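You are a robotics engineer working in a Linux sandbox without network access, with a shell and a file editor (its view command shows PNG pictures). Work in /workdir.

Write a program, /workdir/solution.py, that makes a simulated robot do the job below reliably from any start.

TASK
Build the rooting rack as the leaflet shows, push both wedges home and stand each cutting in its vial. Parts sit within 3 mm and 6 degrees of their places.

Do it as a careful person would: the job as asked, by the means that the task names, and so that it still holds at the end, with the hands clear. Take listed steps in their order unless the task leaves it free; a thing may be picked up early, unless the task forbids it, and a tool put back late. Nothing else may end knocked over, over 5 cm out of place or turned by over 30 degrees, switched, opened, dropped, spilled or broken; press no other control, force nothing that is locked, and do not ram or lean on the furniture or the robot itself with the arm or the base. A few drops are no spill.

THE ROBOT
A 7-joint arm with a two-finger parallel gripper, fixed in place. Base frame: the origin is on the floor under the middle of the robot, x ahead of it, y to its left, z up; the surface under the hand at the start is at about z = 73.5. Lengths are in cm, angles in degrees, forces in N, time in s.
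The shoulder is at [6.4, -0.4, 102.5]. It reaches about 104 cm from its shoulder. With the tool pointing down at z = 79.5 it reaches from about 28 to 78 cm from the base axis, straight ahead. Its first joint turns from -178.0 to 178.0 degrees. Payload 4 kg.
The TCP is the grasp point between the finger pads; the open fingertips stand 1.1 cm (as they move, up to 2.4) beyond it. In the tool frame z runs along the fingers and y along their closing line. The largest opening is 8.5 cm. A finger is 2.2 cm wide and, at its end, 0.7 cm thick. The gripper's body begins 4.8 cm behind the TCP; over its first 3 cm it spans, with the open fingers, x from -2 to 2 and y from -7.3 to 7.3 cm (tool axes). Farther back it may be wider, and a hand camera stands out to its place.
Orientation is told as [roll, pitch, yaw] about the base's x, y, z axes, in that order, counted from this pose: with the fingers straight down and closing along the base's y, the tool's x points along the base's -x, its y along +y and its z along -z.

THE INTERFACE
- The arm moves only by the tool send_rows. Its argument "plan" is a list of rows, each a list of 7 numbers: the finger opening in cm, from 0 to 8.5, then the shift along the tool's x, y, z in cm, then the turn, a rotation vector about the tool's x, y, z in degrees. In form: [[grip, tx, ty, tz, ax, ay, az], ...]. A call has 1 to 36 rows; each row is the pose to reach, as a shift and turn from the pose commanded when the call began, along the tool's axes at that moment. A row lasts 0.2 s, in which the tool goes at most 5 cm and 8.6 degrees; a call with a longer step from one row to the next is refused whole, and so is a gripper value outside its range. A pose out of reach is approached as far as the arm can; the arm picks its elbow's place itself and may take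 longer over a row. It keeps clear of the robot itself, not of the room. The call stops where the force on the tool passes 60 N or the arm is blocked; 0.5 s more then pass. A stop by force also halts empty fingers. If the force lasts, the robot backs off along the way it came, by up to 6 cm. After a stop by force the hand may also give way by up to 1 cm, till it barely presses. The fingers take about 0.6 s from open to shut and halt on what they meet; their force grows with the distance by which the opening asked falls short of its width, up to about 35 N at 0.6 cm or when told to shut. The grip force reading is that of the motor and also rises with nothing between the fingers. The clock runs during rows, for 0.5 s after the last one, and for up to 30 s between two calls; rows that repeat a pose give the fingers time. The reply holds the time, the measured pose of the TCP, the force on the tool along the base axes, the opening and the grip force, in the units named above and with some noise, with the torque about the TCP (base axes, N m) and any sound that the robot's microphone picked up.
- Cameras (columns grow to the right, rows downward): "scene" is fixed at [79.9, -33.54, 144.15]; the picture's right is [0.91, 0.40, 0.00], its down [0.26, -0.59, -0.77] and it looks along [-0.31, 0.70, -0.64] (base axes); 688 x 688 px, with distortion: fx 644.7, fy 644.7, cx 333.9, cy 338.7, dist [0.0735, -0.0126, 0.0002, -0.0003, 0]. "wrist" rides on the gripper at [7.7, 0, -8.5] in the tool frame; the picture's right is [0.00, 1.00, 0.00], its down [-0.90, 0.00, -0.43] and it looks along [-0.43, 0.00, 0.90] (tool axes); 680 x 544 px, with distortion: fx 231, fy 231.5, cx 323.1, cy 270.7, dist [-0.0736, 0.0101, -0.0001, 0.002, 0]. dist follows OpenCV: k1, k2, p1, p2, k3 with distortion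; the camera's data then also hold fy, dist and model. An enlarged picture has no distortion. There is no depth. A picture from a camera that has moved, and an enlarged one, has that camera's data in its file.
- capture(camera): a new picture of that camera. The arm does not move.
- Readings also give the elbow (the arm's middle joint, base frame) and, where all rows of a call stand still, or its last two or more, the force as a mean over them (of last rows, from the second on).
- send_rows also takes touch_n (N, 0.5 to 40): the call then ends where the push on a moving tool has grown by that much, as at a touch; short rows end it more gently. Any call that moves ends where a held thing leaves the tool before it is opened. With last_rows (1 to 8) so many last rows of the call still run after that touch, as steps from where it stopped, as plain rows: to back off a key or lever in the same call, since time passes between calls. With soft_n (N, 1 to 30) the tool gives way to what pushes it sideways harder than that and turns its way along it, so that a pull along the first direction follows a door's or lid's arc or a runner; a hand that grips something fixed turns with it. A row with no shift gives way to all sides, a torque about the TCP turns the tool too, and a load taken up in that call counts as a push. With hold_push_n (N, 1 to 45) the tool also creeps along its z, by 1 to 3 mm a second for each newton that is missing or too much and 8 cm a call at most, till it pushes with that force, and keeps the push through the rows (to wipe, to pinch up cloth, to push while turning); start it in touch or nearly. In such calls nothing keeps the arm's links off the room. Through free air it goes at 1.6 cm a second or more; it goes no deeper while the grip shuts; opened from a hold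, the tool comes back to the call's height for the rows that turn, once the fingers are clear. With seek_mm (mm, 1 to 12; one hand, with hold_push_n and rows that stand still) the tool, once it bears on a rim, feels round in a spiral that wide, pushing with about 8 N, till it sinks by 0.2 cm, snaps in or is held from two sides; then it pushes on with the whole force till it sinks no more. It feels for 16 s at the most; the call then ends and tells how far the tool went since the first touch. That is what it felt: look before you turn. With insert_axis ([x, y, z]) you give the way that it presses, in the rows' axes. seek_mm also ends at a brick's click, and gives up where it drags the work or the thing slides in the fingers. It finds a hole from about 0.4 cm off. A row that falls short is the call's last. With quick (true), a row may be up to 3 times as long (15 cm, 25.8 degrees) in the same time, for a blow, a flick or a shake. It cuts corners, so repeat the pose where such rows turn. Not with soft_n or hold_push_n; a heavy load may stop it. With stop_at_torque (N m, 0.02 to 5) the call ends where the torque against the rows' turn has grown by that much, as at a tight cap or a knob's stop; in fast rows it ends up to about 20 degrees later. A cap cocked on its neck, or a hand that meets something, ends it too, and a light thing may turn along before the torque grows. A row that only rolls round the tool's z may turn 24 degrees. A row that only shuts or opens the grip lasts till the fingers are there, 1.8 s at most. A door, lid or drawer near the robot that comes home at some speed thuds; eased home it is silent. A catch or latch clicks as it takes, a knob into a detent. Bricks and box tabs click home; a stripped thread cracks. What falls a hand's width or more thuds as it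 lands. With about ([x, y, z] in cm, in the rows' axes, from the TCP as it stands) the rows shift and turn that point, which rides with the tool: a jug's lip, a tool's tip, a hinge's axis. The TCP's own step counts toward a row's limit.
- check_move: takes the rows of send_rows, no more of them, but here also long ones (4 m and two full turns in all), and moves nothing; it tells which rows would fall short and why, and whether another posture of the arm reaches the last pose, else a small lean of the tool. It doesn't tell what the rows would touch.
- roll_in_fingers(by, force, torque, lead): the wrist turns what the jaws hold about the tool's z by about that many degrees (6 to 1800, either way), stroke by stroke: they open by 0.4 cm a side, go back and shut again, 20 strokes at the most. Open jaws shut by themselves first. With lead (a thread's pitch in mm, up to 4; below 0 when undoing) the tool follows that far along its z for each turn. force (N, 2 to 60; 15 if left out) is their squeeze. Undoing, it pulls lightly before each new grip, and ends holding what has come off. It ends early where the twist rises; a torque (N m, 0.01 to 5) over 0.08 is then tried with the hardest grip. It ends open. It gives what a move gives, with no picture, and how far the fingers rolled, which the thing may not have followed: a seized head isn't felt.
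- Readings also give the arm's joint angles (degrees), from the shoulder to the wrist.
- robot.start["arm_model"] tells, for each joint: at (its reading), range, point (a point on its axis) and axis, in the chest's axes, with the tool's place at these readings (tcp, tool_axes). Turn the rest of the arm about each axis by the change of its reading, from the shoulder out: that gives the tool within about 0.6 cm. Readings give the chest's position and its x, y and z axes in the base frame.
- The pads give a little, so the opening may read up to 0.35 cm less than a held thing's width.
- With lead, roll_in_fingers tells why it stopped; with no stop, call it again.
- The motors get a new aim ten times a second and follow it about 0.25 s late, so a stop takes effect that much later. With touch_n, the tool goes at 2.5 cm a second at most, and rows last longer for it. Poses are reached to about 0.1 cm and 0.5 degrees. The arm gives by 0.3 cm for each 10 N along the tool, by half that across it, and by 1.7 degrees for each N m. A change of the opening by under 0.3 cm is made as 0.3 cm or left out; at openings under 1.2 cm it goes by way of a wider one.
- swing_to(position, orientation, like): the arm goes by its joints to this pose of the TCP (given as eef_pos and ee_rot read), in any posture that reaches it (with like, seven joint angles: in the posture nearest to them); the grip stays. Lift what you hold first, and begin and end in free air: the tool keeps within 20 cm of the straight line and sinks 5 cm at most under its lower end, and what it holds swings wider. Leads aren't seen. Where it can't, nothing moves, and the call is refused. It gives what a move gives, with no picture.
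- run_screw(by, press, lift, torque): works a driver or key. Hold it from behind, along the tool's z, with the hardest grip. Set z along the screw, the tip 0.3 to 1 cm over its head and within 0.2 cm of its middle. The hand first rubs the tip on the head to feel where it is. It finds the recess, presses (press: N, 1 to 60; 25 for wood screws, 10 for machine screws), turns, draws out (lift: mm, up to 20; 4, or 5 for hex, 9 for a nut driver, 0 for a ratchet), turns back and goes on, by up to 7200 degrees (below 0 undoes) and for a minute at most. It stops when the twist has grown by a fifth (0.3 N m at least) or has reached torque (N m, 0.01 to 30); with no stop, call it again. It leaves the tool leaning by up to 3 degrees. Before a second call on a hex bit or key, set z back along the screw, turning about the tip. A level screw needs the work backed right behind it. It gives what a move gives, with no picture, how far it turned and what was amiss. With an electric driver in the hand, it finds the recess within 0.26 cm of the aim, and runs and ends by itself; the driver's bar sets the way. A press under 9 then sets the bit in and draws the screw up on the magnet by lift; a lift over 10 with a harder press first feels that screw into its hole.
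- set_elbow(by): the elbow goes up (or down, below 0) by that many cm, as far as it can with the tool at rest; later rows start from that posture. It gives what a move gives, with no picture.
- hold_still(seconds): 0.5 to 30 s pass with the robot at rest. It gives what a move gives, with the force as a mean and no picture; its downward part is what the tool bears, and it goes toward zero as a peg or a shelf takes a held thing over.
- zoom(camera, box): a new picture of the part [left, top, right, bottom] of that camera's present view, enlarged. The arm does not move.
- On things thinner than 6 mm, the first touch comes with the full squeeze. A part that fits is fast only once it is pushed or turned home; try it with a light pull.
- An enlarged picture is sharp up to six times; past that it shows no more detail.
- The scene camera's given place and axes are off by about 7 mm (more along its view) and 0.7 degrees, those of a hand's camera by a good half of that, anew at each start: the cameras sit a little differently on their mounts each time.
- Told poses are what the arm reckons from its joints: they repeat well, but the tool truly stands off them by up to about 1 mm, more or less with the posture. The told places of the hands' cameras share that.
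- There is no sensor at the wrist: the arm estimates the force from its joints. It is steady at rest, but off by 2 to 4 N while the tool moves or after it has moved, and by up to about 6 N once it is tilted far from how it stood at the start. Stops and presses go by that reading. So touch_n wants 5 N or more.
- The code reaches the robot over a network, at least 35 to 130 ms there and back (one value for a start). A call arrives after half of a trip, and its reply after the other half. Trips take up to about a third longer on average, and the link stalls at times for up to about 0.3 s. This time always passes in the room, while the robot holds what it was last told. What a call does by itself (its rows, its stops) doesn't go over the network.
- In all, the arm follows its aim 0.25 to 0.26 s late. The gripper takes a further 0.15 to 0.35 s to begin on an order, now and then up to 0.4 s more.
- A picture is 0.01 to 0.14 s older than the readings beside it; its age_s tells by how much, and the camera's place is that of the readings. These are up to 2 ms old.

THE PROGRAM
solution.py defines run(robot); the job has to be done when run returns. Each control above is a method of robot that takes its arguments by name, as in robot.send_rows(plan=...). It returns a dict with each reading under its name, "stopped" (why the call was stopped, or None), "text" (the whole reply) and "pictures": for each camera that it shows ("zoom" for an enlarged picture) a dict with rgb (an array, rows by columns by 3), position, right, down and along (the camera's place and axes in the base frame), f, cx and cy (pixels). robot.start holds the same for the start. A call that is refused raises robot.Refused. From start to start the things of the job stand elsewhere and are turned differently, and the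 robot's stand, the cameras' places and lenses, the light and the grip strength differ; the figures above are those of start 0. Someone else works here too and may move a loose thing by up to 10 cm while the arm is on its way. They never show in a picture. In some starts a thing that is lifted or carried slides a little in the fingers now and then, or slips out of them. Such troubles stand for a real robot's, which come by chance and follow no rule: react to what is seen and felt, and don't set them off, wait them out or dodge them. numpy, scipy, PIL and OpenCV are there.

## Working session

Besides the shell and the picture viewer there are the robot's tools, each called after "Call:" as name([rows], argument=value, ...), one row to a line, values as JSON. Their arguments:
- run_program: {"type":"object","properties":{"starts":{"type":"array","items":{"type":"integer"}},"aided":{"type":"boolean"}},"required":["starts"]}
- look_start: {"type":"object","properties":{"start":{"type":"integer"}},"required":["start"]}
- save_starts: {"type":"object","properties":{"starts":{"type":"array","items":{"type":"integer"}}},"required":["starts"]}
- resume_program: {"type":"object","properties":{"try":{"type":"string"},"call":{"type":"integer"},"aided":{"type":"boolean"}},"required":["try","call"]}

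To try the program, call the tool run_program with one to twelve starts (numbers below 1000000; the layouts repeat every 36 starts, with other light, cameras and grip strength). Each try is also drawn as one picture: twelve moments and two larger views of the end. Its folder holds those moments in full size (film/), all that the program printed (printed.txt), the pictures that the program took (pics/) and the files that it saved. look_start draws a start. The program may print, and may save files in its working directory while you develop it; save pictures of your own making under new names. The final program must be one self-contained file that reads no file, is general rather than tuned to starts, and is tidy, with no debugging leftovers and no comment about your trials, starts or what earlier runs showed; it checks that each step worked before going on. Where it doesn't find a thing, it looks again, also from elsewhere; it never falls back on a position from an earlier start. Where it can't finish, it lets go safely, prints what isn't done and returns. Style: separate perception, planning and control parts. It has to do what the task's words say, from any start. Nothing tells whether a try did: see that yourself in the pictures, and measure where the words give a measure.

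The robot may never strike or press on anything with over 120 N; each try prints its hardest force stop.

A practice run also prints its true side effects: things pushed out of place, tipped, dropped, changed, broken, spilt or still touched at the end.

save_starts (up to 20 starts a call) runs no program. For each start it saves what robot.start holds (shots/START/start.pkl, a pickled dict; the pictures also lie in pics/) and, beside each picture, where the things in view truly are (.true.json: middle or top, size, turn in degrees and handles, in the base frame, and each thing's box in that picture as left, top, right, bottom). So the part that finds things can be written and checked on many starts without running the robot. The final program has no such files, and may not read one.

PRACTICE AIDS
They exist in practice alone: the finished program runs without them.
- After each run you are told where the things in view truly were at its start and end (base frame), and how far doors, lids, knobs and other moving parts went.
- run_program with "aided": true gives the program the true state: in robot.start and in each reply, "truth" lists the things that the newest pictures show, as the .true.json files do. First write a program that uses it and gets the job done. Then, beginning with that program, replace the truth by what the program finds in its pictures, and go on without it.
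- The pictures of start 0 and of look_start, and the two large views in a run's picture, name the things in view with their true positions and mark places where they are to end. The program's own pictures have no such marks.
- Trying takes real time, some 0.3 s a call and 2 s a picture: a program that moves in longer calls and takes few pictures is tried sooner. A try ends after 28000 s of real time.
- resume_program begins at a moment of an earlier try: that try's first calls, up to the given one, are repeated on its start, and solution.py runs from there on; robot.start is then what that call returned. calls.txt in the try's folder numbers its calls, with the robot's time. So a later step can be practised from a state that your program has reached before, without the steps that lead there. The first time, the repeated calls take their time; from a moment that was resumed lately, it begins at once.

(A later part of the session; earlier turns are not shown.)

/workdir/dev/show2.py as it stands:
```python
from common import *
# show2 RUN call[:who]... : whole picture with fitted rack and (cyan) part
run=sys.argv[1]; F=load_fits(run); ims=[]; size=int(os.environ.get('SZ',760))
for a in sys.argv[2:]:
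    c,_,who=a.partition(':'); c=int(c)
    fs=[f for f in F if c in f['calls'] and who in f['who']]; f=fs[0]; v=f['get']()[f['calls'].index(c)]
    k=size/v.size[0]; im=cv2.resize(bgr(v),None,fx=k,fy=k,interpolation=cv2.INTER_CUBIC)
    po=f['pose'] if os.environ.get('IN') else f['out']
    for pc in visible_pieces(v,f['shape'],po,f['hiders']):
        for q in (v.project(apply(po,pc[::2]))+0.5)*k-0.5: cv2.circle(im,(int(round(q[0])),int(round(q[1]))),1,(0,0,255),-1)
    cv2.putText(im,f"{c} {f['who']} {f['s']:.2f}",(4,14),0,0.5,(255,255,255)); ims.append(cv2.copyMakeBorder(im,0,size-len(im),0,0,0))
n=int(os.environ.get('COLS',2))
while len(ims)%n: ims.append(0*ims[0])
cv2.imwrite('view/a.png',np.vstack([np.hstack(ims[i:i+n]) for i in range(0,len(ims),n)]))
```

```bash
cd /workdir && dev/lg 056_start942 78 167 all | grep "follow_rack\|check_seated\|at_rack" | cut -c1-130 | tail -42; SZ=420 COLS=3 dev/py dev/show2.py 056_start942 154 155 157 158 90 94 ; sed -n 1,172p src/20_fitting.py | sed -n 60,172p
```

```text
#88 fit at_rack rack [86] [-0. 0. -0. -0. -0. -0.] snan at [0. 0. 0.]
#88 fit at_rack rack [88] [ 0. -0.03 0. -0. 0. -0. ] s0.32 at [-0.02 0.02 0.02]
#94 fit follow_rack rack [91, 92, 94] [ 0.01 0.03 0. 0. 0. -0.12] s0.83 at [0.01 0.06 0. ]
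#94 fit follow_rack rack [91, 92, 94] [ 0.01 0.03 0. 0. 0. -0.13] s0.83 at [0.01 0.06 0. ]
#94 fit at_rack rack [91] [-0.01 -0.05 -0. -0. -0. -0. ] s0.92 at [-0.01 0.05 -0.02]
#94 fit at_rack rack [92] [ 0. 0. 0. 0. 0. -0.] snan at [0. 0. 0.]
#94 fit at_rack rack [94] [ 0. -0.04 0. -0. 0. -0. ] s0.36 at [-0.02 0.02 0.02]
#94 fit check_seated CHEEK [91, 92, 94] [ 0.01 0.02 0. -0.06 -0. 0.08] s0.40 at [13.81 0.02 2. ]
#94 fit check_seated CHEEK [91, 92, 94] [-0.03 0.12 0.21 -0.17 0.05 -0.74] s0.49 at [13.77 0.12 2.21]
#118 fit follow_rack rack [115, 116, 118] [-0.01 0.07 0. 0. 0. -0.1 ] s0.75 at [-0. 0.07 0. ]
#118 fit follow_rack rack [115, 116, 118] [-0.01 0.07 0. 0. 0. -0.1 ] s0.75 at [-0. 0.07 0. ]
#118 fit at_rack rack [115] [-0.05 0. -0. 0. 0. -0. ] s0.92 at [-0. 0.05 0. ]
#118 fit at_rack rack [116] [-0.07 0. 0. 0. 0. 0. ] s0.79 at [-0. 0.07 -0. ]
#118 fit at_rack rack [118] [ 0.12 0.03 0. 0. -0. -0. ] s0.53 at [ 0.09 0.08 -0.02]
#126 fit follow_rack rack [123, 124, 126] [-0.04 0.02 0. 0. 0. -0.19] s0.68 at [-0.03 0.02 0. ]
#126 fit follow_rack rack [123, 124, 126] [-0.04 0.02 0. 0. 0. -0.2 ] s0.68 at [-0.03 0.02 0. ]
#126 fit at_rack rack [123] [ 0.01 0.03 -0. -0. -0. -0. ] s0.89 at [-0.02 -0.01 0.01]
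#126 fit at_rack rack [124] [-0.01 0.02 0. -0. 0. 0. ] s0.79 at [-0.02 0.01 0.01]
#126 fit at_rack rack [126] [ 0.06 0.05 0. 0. -0. -0. ] s0.33 at [ 0.07 0.02 -0.03]
#132 fit follow_rack rack [129, 130, 132] [-0.06 0.02 0. 0. 0. -0.21] s0.71 at [-0.05 0.02 0. ]
#132 fit follow_rack rack [129, 130, 132] [-0.06 0.02 0. 0. 0. -0.22] s0.71 at [-0.05 0.02 0. ]
#132 fit at_rack rack [129] [-0. 0.06 0. -0. -0. -0. ] s0.80 at [-0.05 0. 0.02]
#132 fit at_rack rack [130] [-0.02 0.04 0. -0. 0. 0. ] s0.79 at [-0.04 0.02 0.01]
#132 fit at_rack rack [132] [ 0.02 0. 0. 0. -0. -0. ] s0.32 at [ 0.01 0.01 -0. ]
#132 fit check_seated SLATE [129, 130, 132] [-0. -0. 0.01 0.01 -0.01 -0.14] s0.61 at [-0. -3.5 0.81]
#132 fit check_seated SLATE [129, 130, 132] [-0.02 -0. 0.04 0.02 0.05 -0.44] s0.69 at [-0.02 -3.5 0.84]
#132 fit check_seated SLATE [129, 130, 132] [-1.3 -0.02 0.05 -0.45 0.04 -0.46] s0.71 at [-1.3 -3.52 0.85]
#132 fit check_seated SLATE [129, 130, 132] [-0. 0. -0. 0.01 -0. 0.03] s0.66 at [-1.3 -3.52 0.85]
#158 fit follow_rack rack [153, 154, 155, 157] [-0.01 -0.02 0. 0. 0. -0.05] s0.17 at [-0.01 -0.02 0. ]
#158 fit follow_rack rack [153, 154, 155, 157] [-1.34 0.1 0. 0. 0. 0.13] s0.47 at [-1.34 0.1 0. ]
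#158 fit at_rack rack [153] [ 0. 0. 0. -0. -0. -0.] snan at [0. 0. 0.]
#158 fit at_rack rack [154] [ 0. 0. 0. -0. 0. -0.] snan at [0. 0. 0.]
#158 fit at_rack rack [155] [ 0. 0. 0. -0. 0. -0.] snan at [0. 0. 0.]
#158 fit at_rack rack [157] [-0.01 -0.06 0. -0. 0. -0. ] s0.63 at [-0.04 0.02 0.04]
#158 fit at_rack rack [158] [-0.02 0.16 0. -0. 0. -0. ] s0.54 at [ 0.07 -0.09 -0.12]
#167 fit follow_rack rack [162, 163, 164, 166] [ 0.06 -0.06 0. 0. 0. -0.07] s0.44 at [ 0.06 -0.06 0. ]
#167 fit follow_rack rack [162, 163, 164, 166] [ 0.05 -0.05 0. 0. 0. -0.06] s0.45 at [ 0.05 -0.06 0. ]
#167 fit at_rack rack [162] [-0. 0. 0. 0. -0. 0.] snan at [0. 0. 0.]
#167 fit at_rack rack [163] [ 0. 0. -0. 0. -0. 0.] snan at [0. 0. 0.]
#167 fit at_rack rack [164] [ 0. 0. -0. 0. -0. 0.] snan at [0. 0. 0.]
#167 fit at_rack rack [166] [-0.01 -0.08 -0. -0. 0. -0. ] s0.58 at [-0.05 0.03 0.06]
#167 fit at_rack rack [167] [-0.03 0.12 -0. -0. 0. -0. ] s0.54 at [ 0.05 -0.07 -0.09]
            seen[seen] = ~solid.hides(self.eye, points[seen])
        return seen


def told_tool(reading):
    rotation = Rotation.from_euler("xyz", reading["ee_rot"], degrees=True).as_matrix()
    return rigid(rotation @ FINGERS_DOWN, reading["eef_pos"])


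def sample(image, uv):
    """The image's values at the given pixels."""
    flat = np.asarray(uv, np.float32).reshape(-1, 2)
    padded = np.resize(flat, (-(-len(flat) // 1024), 1024, 2))
    values = cv2.remap(image, padded, None, cv2.INTER_LINEAR, borderMode=cv2.BORDER_REPLICATE)
    return values.reshape(padded.size // 2, -1)[:len(flat)].reshape(uv.shape[:-1] + image.shape[2:])


def visible_pieces(view, shape, pose, hiders=()):
    """The pieces of a shape's edges that a view shows in full."""
    pieces = shape.pieces(apply(inv(pose), view.eye))
    probes = apply(pose, pieces[:, ::3])
    seen = view.shows(probes, [*hiders, *moved(shape.opaque, pose)]).all(1)
    ends = view.project(probes)
    return pieces[seen & (norm(ends[:, 0] - ends[:, -1], axis=1) > 1.5)]


REACH = 40      # samples to either side of a model edge
CONTRAST = 7.0  # grey levels of an edge that is just plain to see


def scan_edges(view, curves, x, spread):
    """Looks for the picture's edges across each model piece.

    Gives how each piece moves with the parameters and, for each place across it, where the nearest
    edge is and how plain; all in samples, whose size in pixels comes last.
    """
    uv = view.pixels(curves(x))
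    normal = unit(np.gradient(uv, axis=1)[..., ::-1] * (1, -1))
    rate = np.stack([((view.pixels(curves(x + step)) - uv) * normal).sum(-1).mean(1) / 1e-3
                     for step in 1e-3 * np.eye(len(x))], 1)
    size = np.maximum(0.6, 2.5 * norm(rate * spread, axis=1) / REACH)
    across = size[:, None, None] * np.arange(-REACH, REACH + 1)
    profile = sample(view.rgb, uv[:, :, None] + normal[:, :, None] * across[..., None]).mean(1)
    slope = 3.0 * norm(ndimage.gaussian_filter1d(profile, 1.5, axis=1, order=1), axis=2)
    before, after = np.roll(slope, 1, 1), np.roll(slope, -1, 1)
    peak = ((slope > before) & (slope >= after) & (slope > 0.5 * CONTRAST)
            & (slope > 0.3 * ndimage.maximum_filter1d(slope, 11, axis=1)))
    peak[:, [0, -1]], slope[:, [0, -1]] = True, 0
    place = np.arange(-REACH, REACH + 1) + np.clip(
        0.5 * (before - after) / (before - 2 * slope + after - 1e-9), -0.5, 0.5)
    nearest = tuple(ndimage.distance_transform_edt(~peak, (1e3, 1), False, True))
    plain = slope ** 2 / (slope ** 2 + CONTRAST ** 2)
    return rate / size[:, None], place[nearest], plain[nearest], size


def align(sightings, spread, guesses=120, rounds=3, trust=3.0):
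    """Finds the parameters that lay model edges on the pictures' edges.

    A sighting is a view and a function from the parameters to edge pieces in that camera's axes.
    The parameters are expected within about their spread of zero; the more trust in that, the less
    they follow weak evidence. Gives them, and the share of the pieces that an edge supports.
    """
    spread, random = np.asarray(spread, float), np.random.default_rng(0)
    x, support = np.zeros(len(spread)), 0.0
    for narrow in 0.3 ** np.arange(rounds):
        scans = [scan_edges(view, curves, x, spread * narrow)
                 for view, curves in sightings]
        rate, place, plain, _ = (np.concatenate(column) for column in zip(*scans))
        rows, prior = np.arange(len(rate)), np.diag(trust / spread ** 2)
        moments = (rate[:, :, None] * rate[:, None, :]).reshape(len(rate), -1)
        steps = random.normal(size=(guesses if narrow == 1 else 12, len(x))) * spread * narrow
        steps[0] = 0
        for width in (7, 5, 4, 3, 2, 1.6, 1.6, 1.6):
            offset = steps @ rate.T
            at = np.clip(np.rint(offset).astype(int) + REACH, 0, 2 * REACH)
            miss = place[rows, at] - offset
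            weight = plain[rows, at] * np.exp(-0.5 * (miss / width) ** 2)
            stiffness = (weight @ moments).reshape(-1, len(x), len(x)) + prior
            pull = (weight * miss) @ rate - (x + steps) @ prior
            steps += np.linalg.solve(stiffness, pull[..., None])[..., 0]
        best = np.argmax(weight.sum(1) - 0.5 * (((x + steps) / spread) ** 2).sum(1))
        x, support = x + steps[best], weight[best].mean()
    return x, support


def fit_pose(views, shape, pose, spread, hiders=(), axes=None, **search):
    """Refines a shape's pose; gives it with its support, which is NaN if too little is in view.

    The spread is the expected error along and about the axes of the pose `axes`, which by default
    is the shape's own. A zero holds that freedom still.
    """
    axes, spread = pose if axes is None else axes, np.asarray(spread, float)
    free = np.eye(6)[spread > 0]

    def posed(x):
        return axes @ twist(x @ free) @ inv(axes) @ pose

    def sighting(view, pieces):
        return view, lambda x: apply(inv(view.camera) @ posed(x), pieces)

    shown = [(view, visible_pieces(view, shape, pose, hiders)) for view in views]
    sightings = [sighting(view, pieces) for view, pieces in shown if len(pieces)]
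    if sum(len(pieces) for _, pieces in shown) < 8:
        return pose, np.nan
    x, support = align(sightings, spread[spread > 0], **search)
    return posed(x), support


def best_fit(fits):
    """The first of several (pose, support), unless a later one is clearly better."""
    return max(enumerate(fits), key=lambda fit: np.nan_to_num(fit[1][1]) - 0.06 * bool(fit[0]))[1]

Traceback (most recent call last):
  File "/workdir/dev/show2.py", line 6, in <module>
    fs=[f for f in F if c in f['calls'] and who in f['who']]; f=fs[0]; v=f['get']()[f['calls'].index(c)]
                                                                ~~^^^
IndexError: list index out of range
```

View /workdir/view/a.png

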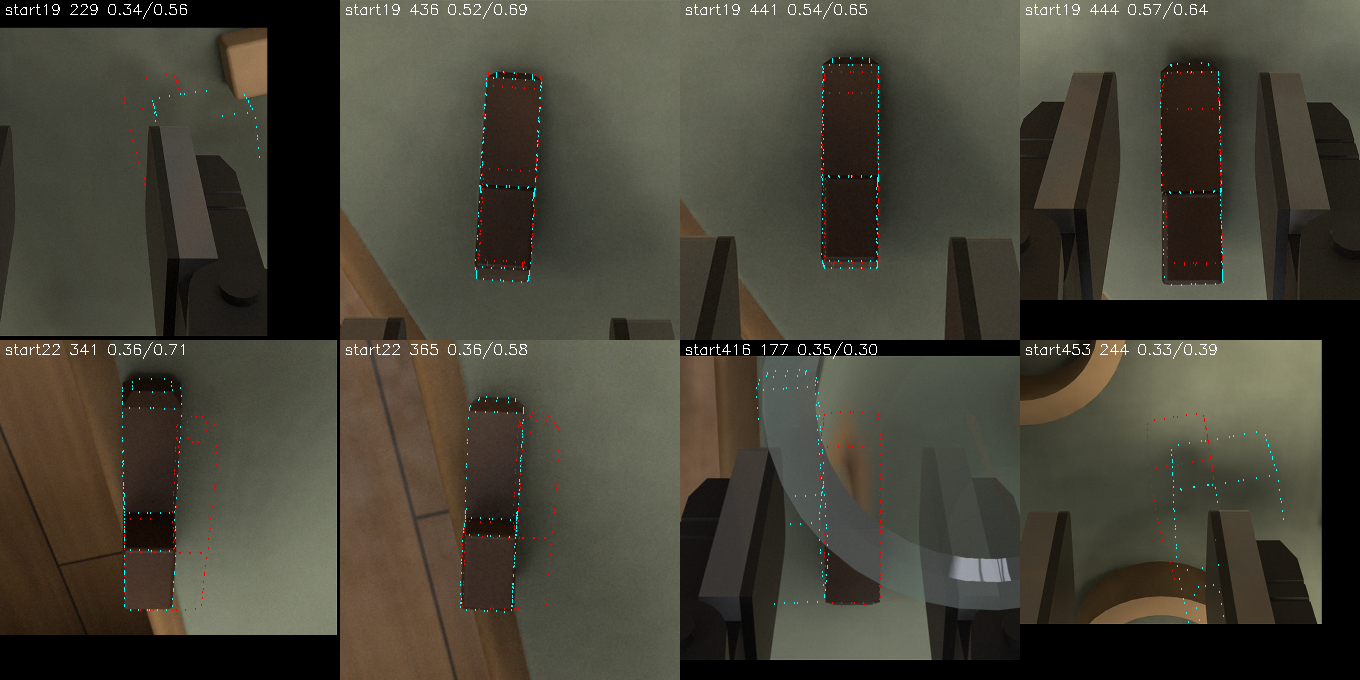

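```bash
cd /workdir && grep -h "fit scene_mount" runs/05[3-6]*/log.txt | sed 's/  */ /g' | awk '{for(i=1;i<=NF;i++) if($i~/^s[0-9n]/) printf "%s ", $i}'; echo; grep "fit scene_mount" runs/056*/log.txt | sed 's/  */ /g' | cut -c6-130; cat src/22_board.py; SZ=420 COLS=4 dev/py dev/show2.py 056_start942 2 3 4 157 158 94 118 132
```

```text
s0.94 s0.94 s0.91 s0.94 s0.92 s0.95 s0.94 s0.94 s0.93 s0.91 s0.95 s0.90 s0.95 s0.93 s0.93 s0.95 s0.39 s0.94 s0.95 s0.93 s0.93 s0.93 s0.91 s0.96 s0.93 s0.94 s0.94 s0.94 s0.94 s0.91 s0.94 s0.91 s0.93 s0.39 s0.92 s0.39 s0.96 s0.94 s0.91 s0.90 s0.92 s0.91 s0.44 s0.92 
056_start1010/log.txt:#25 fit scene_mount LANDMARKS [1, 2, 3, 4] [-0.3 -0.03 1.18 0.36 0.04 0.36] s0.93 at [-0.3 -0.03 1.18]
056_start1049/log.txt:#25 fit scene_mount LANDMARKS [1, 2, 3, 4] [-1.52 1.08 1.61 0.66 0.22 -0.37] s0.39 at [-1.52 1.08 1.61]
056_start1087/log.txt:#25 fit scene_mount LANDMARKS [1, 2, 3, 4] [-0.57 -0.66 -1.05 -0.38 0.28 0.01] s0.92 at [-0.57 -0.66 -1
056_start1126/log.txt:#25 fit scene_mount LANDMARKS [1, 2, 3, 4] [ 1.87 -1.55 0.8 0.28 -0.25 0.18] s0.39 at [ 1.87 -1.55 0.8 
056_start1168/log.txt:#25 fit scene_mount LANDMARKS [1, 2, 3, 4] [-0.09 0.57 1.43 0.3 0.8 0.12] s0.96 at [-0.09 0.57 1.43]
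056_start1205/log.txt:#25 fit scene_mount LANDMARKS [1, 2, 3, 4] [-1.15 0.14 0.67 -0.4 1.16 0.06] s0.94 at [-1.15 0.14 0.67]
056_start1244/log.txt:#25 fit scene_mount LANDMARKS [1, 2, 3, 4] [-1.18 -0. -0.22 -0.2 -0.02 1.03] s0.91 at [-1.18 -0. -0.22]
056_start1283/log.txt:#25 fit scene_mount LANDMARKS [1, 2, 3, 4] [-0.5 -1.8 -1.02 -0.86 -0.08 -0.23] s0.90 at [-0.5 -1.8 -1.0
056_start1299/log.txt:#25 fit scene_mount LANDMARKS [1, 2, 3, 4] [-0.47 0.46 0.05 0.04 0.02 0.08] s0.92 at [-0.47 0.46 0.05]
056_start908/log.txt:#25 fit scene_mount LANDMARKS [1, 2, 3, 4] [ 0.45 0.42 -1.12 0.02 0.49 0.31] s0.91 at [ 0.45 0.42 -1.12]
056_start942/log.txt:#25 fit scene_mount LANDMARKS [1, 2, 3, 4] [ 0.13 -0.93 0.02 -0.18 -0.55 0.38] s0.44 at [ 0.13 -0.93 0.0
056_start990/log.txt:#25 fit scene_mount LANDMARKS [1, 2, 3, 4] [-0.79 0.34 -0.06 0.39 0.06 -0.04] s0.92 at [-0.79 0.34 -0.06
# ==================================================================================================
# Perception: the work board and the wrist camera's true mount
# ==================================================================================================

def greenness(rgb):
    """A hue measure that shade leaves alone: high on the board and on glass, low on wood."""
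    return np.log((rgb[..., 1] + 6) / (rgb[..., 0] + 6))


def ground_grid(x, y, z, cell):
    xs, ys = np.arange(x[0], x[1] + 1e-6, cell), np.arange(y[0], y[1] + 1e-6, cell)
    return np.stack([*np.meshgrid(xs, ys), np.full((len(ys), len(xs)), float(z))], -1)


def guess_board(views):
    """The board's rough pose in the robot's frame, from its pattern of green and wood."""
    cell, best = 0.8, (-np.inf, None)
    ground = ground_grid((-60, 140), (-130, 130), BOARD_HEIGHT + 1, cell)
    maps = []
    for view in views:
        seen, hue = view.shows(ground), sample(greenness(view.rgb), view.project(ground))
        local = [cv2.blur(np.float32(a), (21, 21)) for a in (hue * seen, seen)]
        maps.append(np.clip(hue - local[0] / (local[1] + 1e-3), -0.12, 0.12) * seen)
    evidence, patch = np.float32(sum(maps)), ground_grid(span(52), span(52), 0.5, cell)
    wood = [*BASE.solids, box(span(17), (-20, -15), (0, 2)), *FIXTURES.solids]
    plan = np.where(box(BOARD_X, BOARD_Y, span(2)).distance(patch) < 0, 1.0, -1.0)
    plan[np.min([solid.distance(patch) for solid in wood], 0) < 0] = -1.0
    plan = np.float32(plan - cv2.blur(plan, (21, 21)))
    middle = (len(plan) - 1) / 2
    for yaw in range(0, 360, 2):
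        spin = cv2.getRotationMatrix2D((middle, middle), -yaw, 1)
        match = cv2.filter2D(evidence, -1, cv2.warpAffine(plan, spin, plan.shape))
        match[ground @ heading(yaw + 90) < 30] = -np.inf  # the rack faces the robot
        at = np.unravel_index(np.argmax(match), match.shape)
        if match[at] > best[0]:
            best = match[at], shift(*ground[at][:2], BOARD_HEIGHT) @ turn(Z, yaw)
    return best[1]


LANDMARKS = Shape(np.vstack([BASE.edges, FIXTURES.edges, apply(RAIL_REST, pierced_top(2.5, 1.0))]),
                  [*BASE.solids, *FIXTURES.solids, RAIL.solids[0].moved(RAIL_REST),
                   *(s.moved(rest) for rest in CHEEK_RESTS for s in CHEEK.solids)])


def calibrate(views):
    """Fits the board's pose and the camera's mount at once, to wrist views from all round.

    Gives the correction to either, and the support.
    """
    def corrections(x):
        return twist(np.r_[x[:3], 0, 0, x[3]]), twist(x[4:])

    def sighting(view, pieces):
        def curves(x):
            board, mount = corrections(x)
            return apply(inv(view.camera @ mount) @ board, pieces)
        return view, curves

    shown = [(view, visible_pieces(view, LANDMARKS, np.eye(4))) for view in views]
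    x, support = align([sighting(view, pieces) for view, pieces in shown if len(pieces)],
                       [0.4] * 10, guesses=30, rounds=4)
    return *corrections(x), support


def scene_mount(views):
    """The correction to the scene camera's pose."""
    seen, _ = fit_pose(views, LANDMARKS, np.eye(4), (0.9, 0.9, 0.9, 0.6, 0.6, 0.6), rounds=4)
    return inv(seen @ views[0].camera) @ views[0].camera
```

View /workdir/view/a.png

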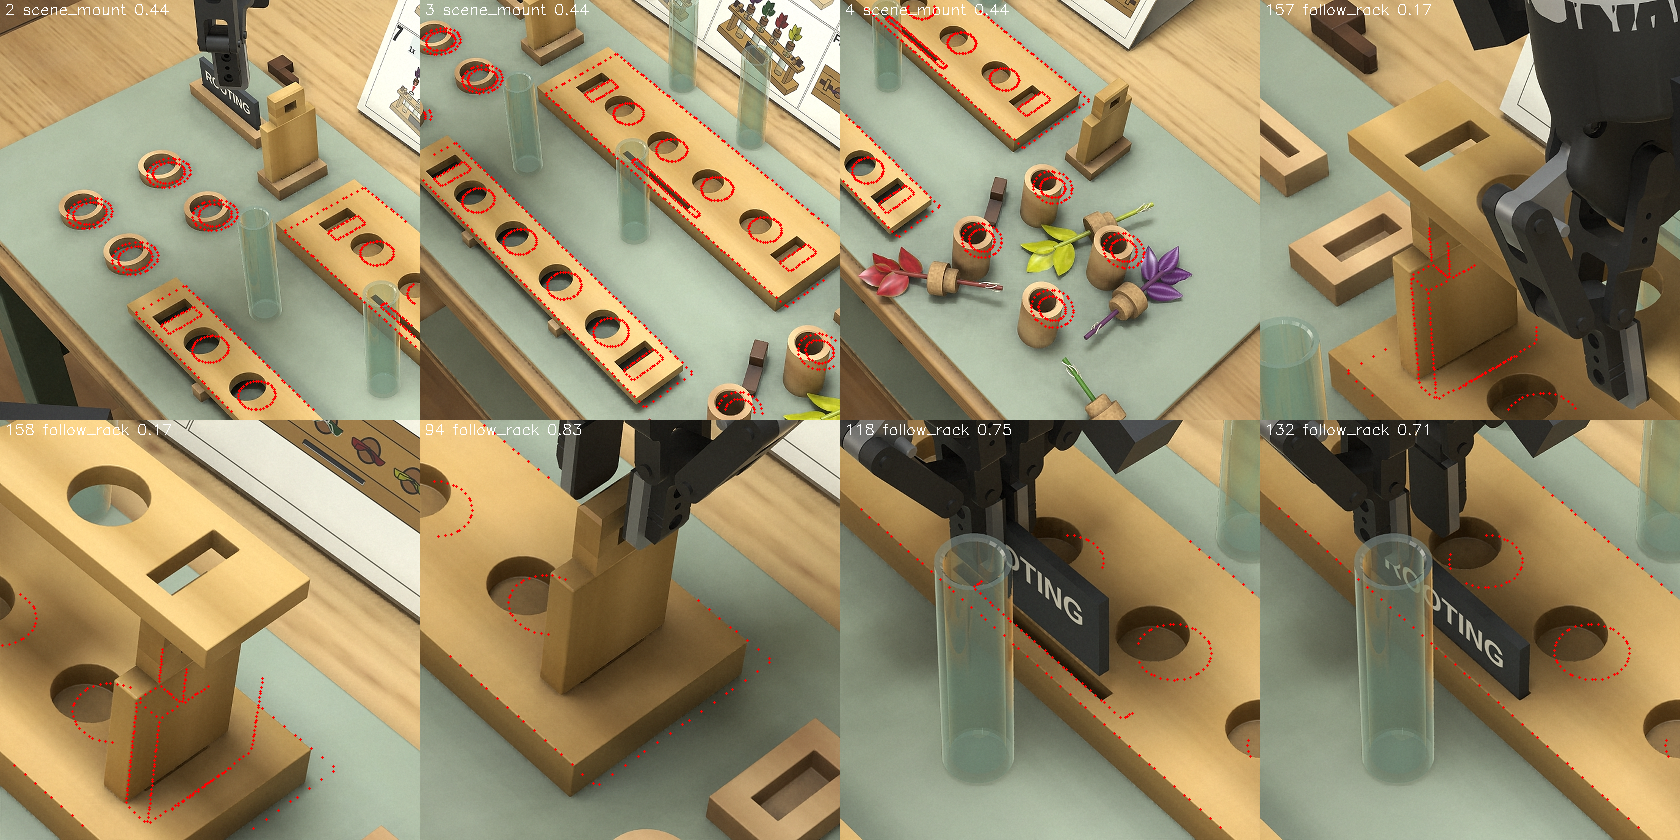

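```bash
cd /workdir; ls; wc -l src/*.py; cat src/22_board.py; cat src/20_fitting.py
```

```text
dev
exp
log.txt
pics
runs
shots
solution.py
src
src_054
src_055
start0
view
   228 src/00_geometry.py
   110 src/10_kit.py
   207 src/12_kinds.py
   172 src/20_fitting.py
    70 src/22_board.py
   209 src/24_finding.py
    54 src/26_leaflet.py
    83 src/30_kinematics.py
   102 src/32_paths.py
   326 src/34_transfers.py
   154 src/40_control.py
   212 src/50_scout.py
   349 src/60_job.py
  2276 total
# ==================================================================================================
# Perception: the work board and the wrist camera's true mount
# ==================================================================================================

def greenness(rgb):
    """A hue measure that shade leaves alone: high on the board and on glass, low on wood."""
    return np.log((rgb[..., 1] + 6) / (rgb[..., 0] + 6))


def ground_grid(x, y, z, cell):
    xs, ys = np.arange(x[0], x[1] + 1e-6, cell), np.arange(y[0], y[1] + 1e-6, cell)
    return np.stack([*np.meshgrid(xs, ys), np.full((len(ys), len(xs)), float(z))], -1)


def guess_board(views):
    """The board's rough pose in the robot's frame, from its pattern of green and wood."""
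    cell, best = 0.8, (-np.inf, None)
    ground = ground_grid((-60, 140), (-130, 130), BOARD_HEIGHT + 1, cell)
    maps = []
    for view in views:
        seen, hue = view.shows(ground), sample(greenness(view.rgb), view.project(ground))
        local = [cv2.blur(np.float32(a), (21, 21)) for a in (hue * seen, seen)]
        maps.append(np.clip(hue - local[0] / (local[1] + 1e-3), -0.12, 0.12) * seen)
    evidence, patch = np.float32(sum(maps)), ground_grid(span(52), span(52), 0.5, cell)
    wood = [*BASE.solids, box(span(17), (-20, -15), (0, 2)), *FIXTURES.solids]
    plan = np.where(box(BOARD_X, BOARD_Y, span(2)).distance(patch) < 0, 1.0, -1.0)
    plan[np.min([solid.distance(patch) for solid in wood], 0) < 0] = -1.0
    plan = np.float32(plan - cv2.blur(plan, (21, 21)))
    middle = (len(plan) - 1) / 2
    for yaw in range(0, 360, 2):
        spin = cv2.getRotationMatrix2D((middle, middle), -yaw, 1)
        match = cv2.filter2D(evidence, -1, cv2.warpAffine(plan, spin, plan.shape))
        match[ground @ heading(yaw + 90) < 30] = -np.inf  # the rack faces the robot
        at = np.unravel_index(np.argmax(match), match.shape)
        if match[at] > best[0]:
            best = match[at], shift(*ground[at][:2], BOARD_HEIGHT) @ turn(Z, yaw)
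    return best[1]


LANDMARKS = Shape(np.vstack([BASE.edges, FIXTURES.edges, apply(RAIL_REST, pierced_top(2.5, 1.0))]),
                  [*BASE.solids, *FIXTURES.solids, RAIL.solids[0].moved(RAIL_REST),
                   *(s.moved(rest) for rest in CHEEK_RESTS for s in CHEEK.solids)])


def calibrate(views):
    """Fits the board's pose and the camera's mount at once, to wrist views from all round.

    Gives the correction to either, and the support.
    """
    def corrections(x):
        return twist(np.r_[x[:3], 0, 0, x[3]]), twist(x[4:])

    def sighting(view, pieces):
        def curves(x):
            board, mount = corrections(x)
            return apply(inv(view.camera @ mount) @ board, pieces)
        return view, curves

    shown = [(view, visible_pieces(view, LANDMARKS, np.eye(4))) for view in views]
    x, support = align([sighting(view, pieces) for view, pieces in shown if len(pieces)],
                       [0.4] * 10, guesses=30, rounds=4)
    return *corrections(x), support


def scene_mount(views):
    """The correction to the scene camera's pose."""
    seen, _ = fit_pose(views, LANDMARKS, np.eye(4), (0.9, 0.9, 0.9, 0.6, 0.6, 0.6), rounds=4)
    return inv(seen @ views[0].camera) @ views[0].camera


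# ==================================================================================================
# Perception: pictures and edge fitting
# ==================================================================================================

class View:
    """A picture with its camera, and the hand as it stood then."""

    def __init__(self, picture, camera, reading):
        self.rgb = np.asarray(picture["rgb"], np.float32)
        self.size = np.array(self.rgb.shape[1::-1])
        self.focal = np.array([picture["f"], picture.get("fy", picture["f"])])
        self.centre = np.array([picture["cx"], picture["cy"]]) - 0.5
        self.distortion = picture.get("dist", np.zeros(5))
        axes = Rotation.from_matrix(np.c_[picture["right"], picture["down"], picture["along"]])
        self.told = rigid(axes.as_matrix(), picture["position"]), told_tool(reading)
        self.name, self.opening = camera, round(reading["grip_width"], 1)
        self.camera, self.tool = self.told

    def locate(self, board, mount_error):
        """Puts the view into the board frame."""
        self.camera, self.tool = inv(board) @ self.told[0] @ mount_error, inv(board) @ self.told[1]
        return self

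    def silhouette(self, solids):
        mask = np.zeros(self.rgb.shape[:2], np.uint8)
        for solid in solids:
            local = apply(inv(self.camera), solid.skin(1.5))
            local = local[(local[:, 2] > 1) & (norm(local[:, :2], axis=1) < 2.3 * local[:, 2])]
            if len(local):
                cv2.fillConvexPoly(mask, cv2.convexHull(np.int32(np.rint(self.pixels(local)))), 1)
        return mask

    @property
    def eye(self):
        return self.camera[:3, 3]

    def pixels(self, local):
        """Where points given in the camera's axes appear."""
        k1, k2, p1, p2, k3 = self.distortion
        xy = np.clip(local[..., :2] / np.maximum(local[..., 2:], 1e-3), -2.5, 2.5)
        x, y = xy[..., 0], xy[..., 1]
        r2 = x * x + y * y
        radial = 1 + r2 * (k1 + r2 * (k2 + r2 * k3))
        return np.stack([x * radial + 2 * p1 * x * y + p2 * (r2 + 2 * x * x),
                         y * radial + 2 * p2 * x * y + p1 * (r2 + 2 * y * y)],
                        -1) * self.focal + self.centre

    def project(self, points):
        return self.pixels(apply(inv(self.camera), points))

    def shows(self, points, hiders=()):
        """Which points lie inside the picture, and neither behind the hand nor behind a hider."""
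        local = apply(inv(self.camera), points)
        uv = self.pixels(local)
        seen = (local[..., 2] > 2) & (uv > 3).all(-1) & (uv < self.size - 4).all(-1)
        hand = hand_solids(self.opening)
        if self.name == "wrist":  # it sees all that is between the fingers, and not its own housing
            hand = hand_solids(self.opening + 0.4)[:-4]
        for solid in [*(solid.swollen(0.08) for solid in moved(hand, self.tool)), *hiders]:
            seen[seen] = ~solid.hides(self.eye, points[seen])
        return seen


def told_tool(reading):
    rotation = Rotation.from_euler("xyz", reading["ee_rot"], degrees=True).as_matrix()
    return rigid(rotation @ FINGERS_DOWN, reading["eef_pos"])


def sample(image, uv):
    """The image's values at the given pixels."""
    flat = np.asarray(uv, np.float32).reshape(-1, 2)
    padded = np.resize(flat, (-(-len(flat) // 1024), 1024, 2))
    values = cv2.remap(image, padded, None, cv2.INTER_LINEAR, borderMode=cv2.BORDER_REPLICATE)
    return values.reshape(padded.size // 2, -1)[:len(flat)].reshape(uv.shape[:-1] + image.shape[2:])


def visible_pieces(view, shape, pose, hiders=()):
    """The pieces of a shape's edges that a view shows in full."""
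    pieces = shape.pieces(apply(inv(pose), view.eye))
    probes = apply(pose, pieces[:, ::3])
    seen = view.shows(probes, [*hiders, *moved(shape.opaque, pose)]).all(1)
    ends = view.project(probes)
    return pieces[seen & (norm(ends[:, 0] - ends[:, -1], axis=1) > 1.5)]


REACH = 40      # samples to either side of a model edge
CONTRAST = 7.0  # grey levels of an edge that is just plain to see


def scan_edges(view, curves, x, spread):
    """Looks for the picture's edges across each model piece.

    Gives how each piece moves with the parameters and, for each place across it, where the nearest
    edge is and how plain; all in samples, whose size in pixels comes last.
    """
    uv = view.pixels(curves(x))
    normal = unit(np.gradient(uv, axis=1)[..., ::-1] * (1, -1))
    rate = np.stack([((view.pixels(curves(x + step)) - uv) * normal).sum(-1).mean(1) / 1e-3
                     for step in 1e-3 * np.eye(len(x))], 1)
    size = np.maximum(0.6, 2.5 * norm(rate * spread, axis=1) / REACH)
    across = size[:, None, None] * np.arange(-REACH, REACH + 1)
    profile = sample(view.rgb, uv[:, :, None] + normal[:, :, None] * across[..., None]).mean(1)
    slope = 3.0 * norm(ndimage.gaussian_filter1d(profile, 1.5, axis=1, order=1), axis=2)
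    before, after = np.roll(slope, 1, 1), np.roll(slope, -1, 1)
    peak = ((slope > before) & (slope >= after) & (slope > 0.5 * CONTRAST)
            & (slope > 0.3 * ndimage.maximum_filter1d(slope, 11, axis=1)))
    peak[:, [0, -1]], slope[:, [0, -1]] = True, 0
    place = np.arange(-REACH, REACH + 1) + np.clip(
        0.5 * (before - after) / (before - 2 * slope + after - 1e-9), -0.5, 0.5)
    nearest = tuple(ndimage.distance_transform_edt(~peak, (1e3, 1), False, True))
    plain = slope ** 2 / (slope ** 2 + CONTRAST ** 2)
    return rate / size[:, None], place[nearest], plain[nearest], size


def align(sightings, spread, guesses=120, rounds=3, trust=3.0):
    """Finds the parameters that lay model edges on the pictures' edges.

    A sighting is a view and a function from the parameters to edge pieces in that camera's axes.
    The parameters are expected within about their spread of zero; the more trust in that, the less
    they follow weak evidence. Gives them, and the share of the pieces that an edge supports.
    """
    spread, random = np.asarray(spread, float), np.random.default_rng(0)
    x, support = np.zeros(len(spread)), 0.0
    for narrow in 0.3 ** np.arange(rounds):
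        scans = [scan_edges(view, curves, x, spread * narrow)
                 for view, curves in sightings]
        rate, place, plain, _ = (np.concatenate(column) for column in zip(*scans))
        rows, prior = np.arange(len(rate)), np.diag(trust / spread ** 2)
        moments = (rate[:, :, None] * rate[:, None, :]).reshape(len(rate), -1)
        steps = random.normal(size=(guesses if narrow == 1 else 12, len(x))) * spread * narrow
        steps[0] = 0
        for width in (7, 5, 4, 3, 2, 1.6, 1.6, 1.6):
            offset = steps @ rate.T
            at = np.clip(np.rint(offset).astype(int) + REACH, 0, 2 * REACH)
            miss = place[rows, at] - offset
            weight = plain[rows, at] * np.exp(-0.5 * (miss / width) ** 2)
            stiffness = (weight @ moments).reshape(-1, len(x), len(x)) + prior
            pull = (weight * miss) @ rate - (x + steps) @ prior
            steps += np.linalg.solve(stiffness, pull[..., None])[..., 0]
        best = np.argmax(weight.sum(1) - 0.5 * (((x + steps) / spread) ** 2).sum(1))
        x, support = x + steps[best], weight[best].mean()
    return x, support


def fit_pose(views, shape, pose, spread, hiders=(), axes=None, **search):
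    """Refines a shape's pose; gives it with its support, which is NaN if too little is in view.

    The spread is the expected error along and about the axes of the pose `axes`, which by default
    is the shape's own. A zero holds that freedom still.
    """
    axes, spread = pose if axes is None else axes, np.asarray(spread, float)
    free = np.eye(6)[spread > 0]

    def posed(x):
        return axes @ twist(x @ free) @ inv(axes) @ pose

    def sighting(view, pieces):
        return view, lambda x: apply(inv(view.camera) @ posed(x), pieces)

    shown = [(view, visible_pieces(view, shape, pose, hiders)) for view in views]
    sightings = [sighting(view, pieces) for view, pieces in shown if len(pieces)]
    if sum(len(pieces) for _, pieces in shown) < 8:
        return pose, np.nan
    x, support = align(sightings, spread[spread > 0], **search)
    return posed(x), support


def best_fit(fits):
    """The first of several (pose, support), unless a later one is clearly better."""
    return max(enumerate(fits), key=lambda fit: np.nan_to_num(fit[1][1]) - 0.06 * bool(fit[0]))[1]
```

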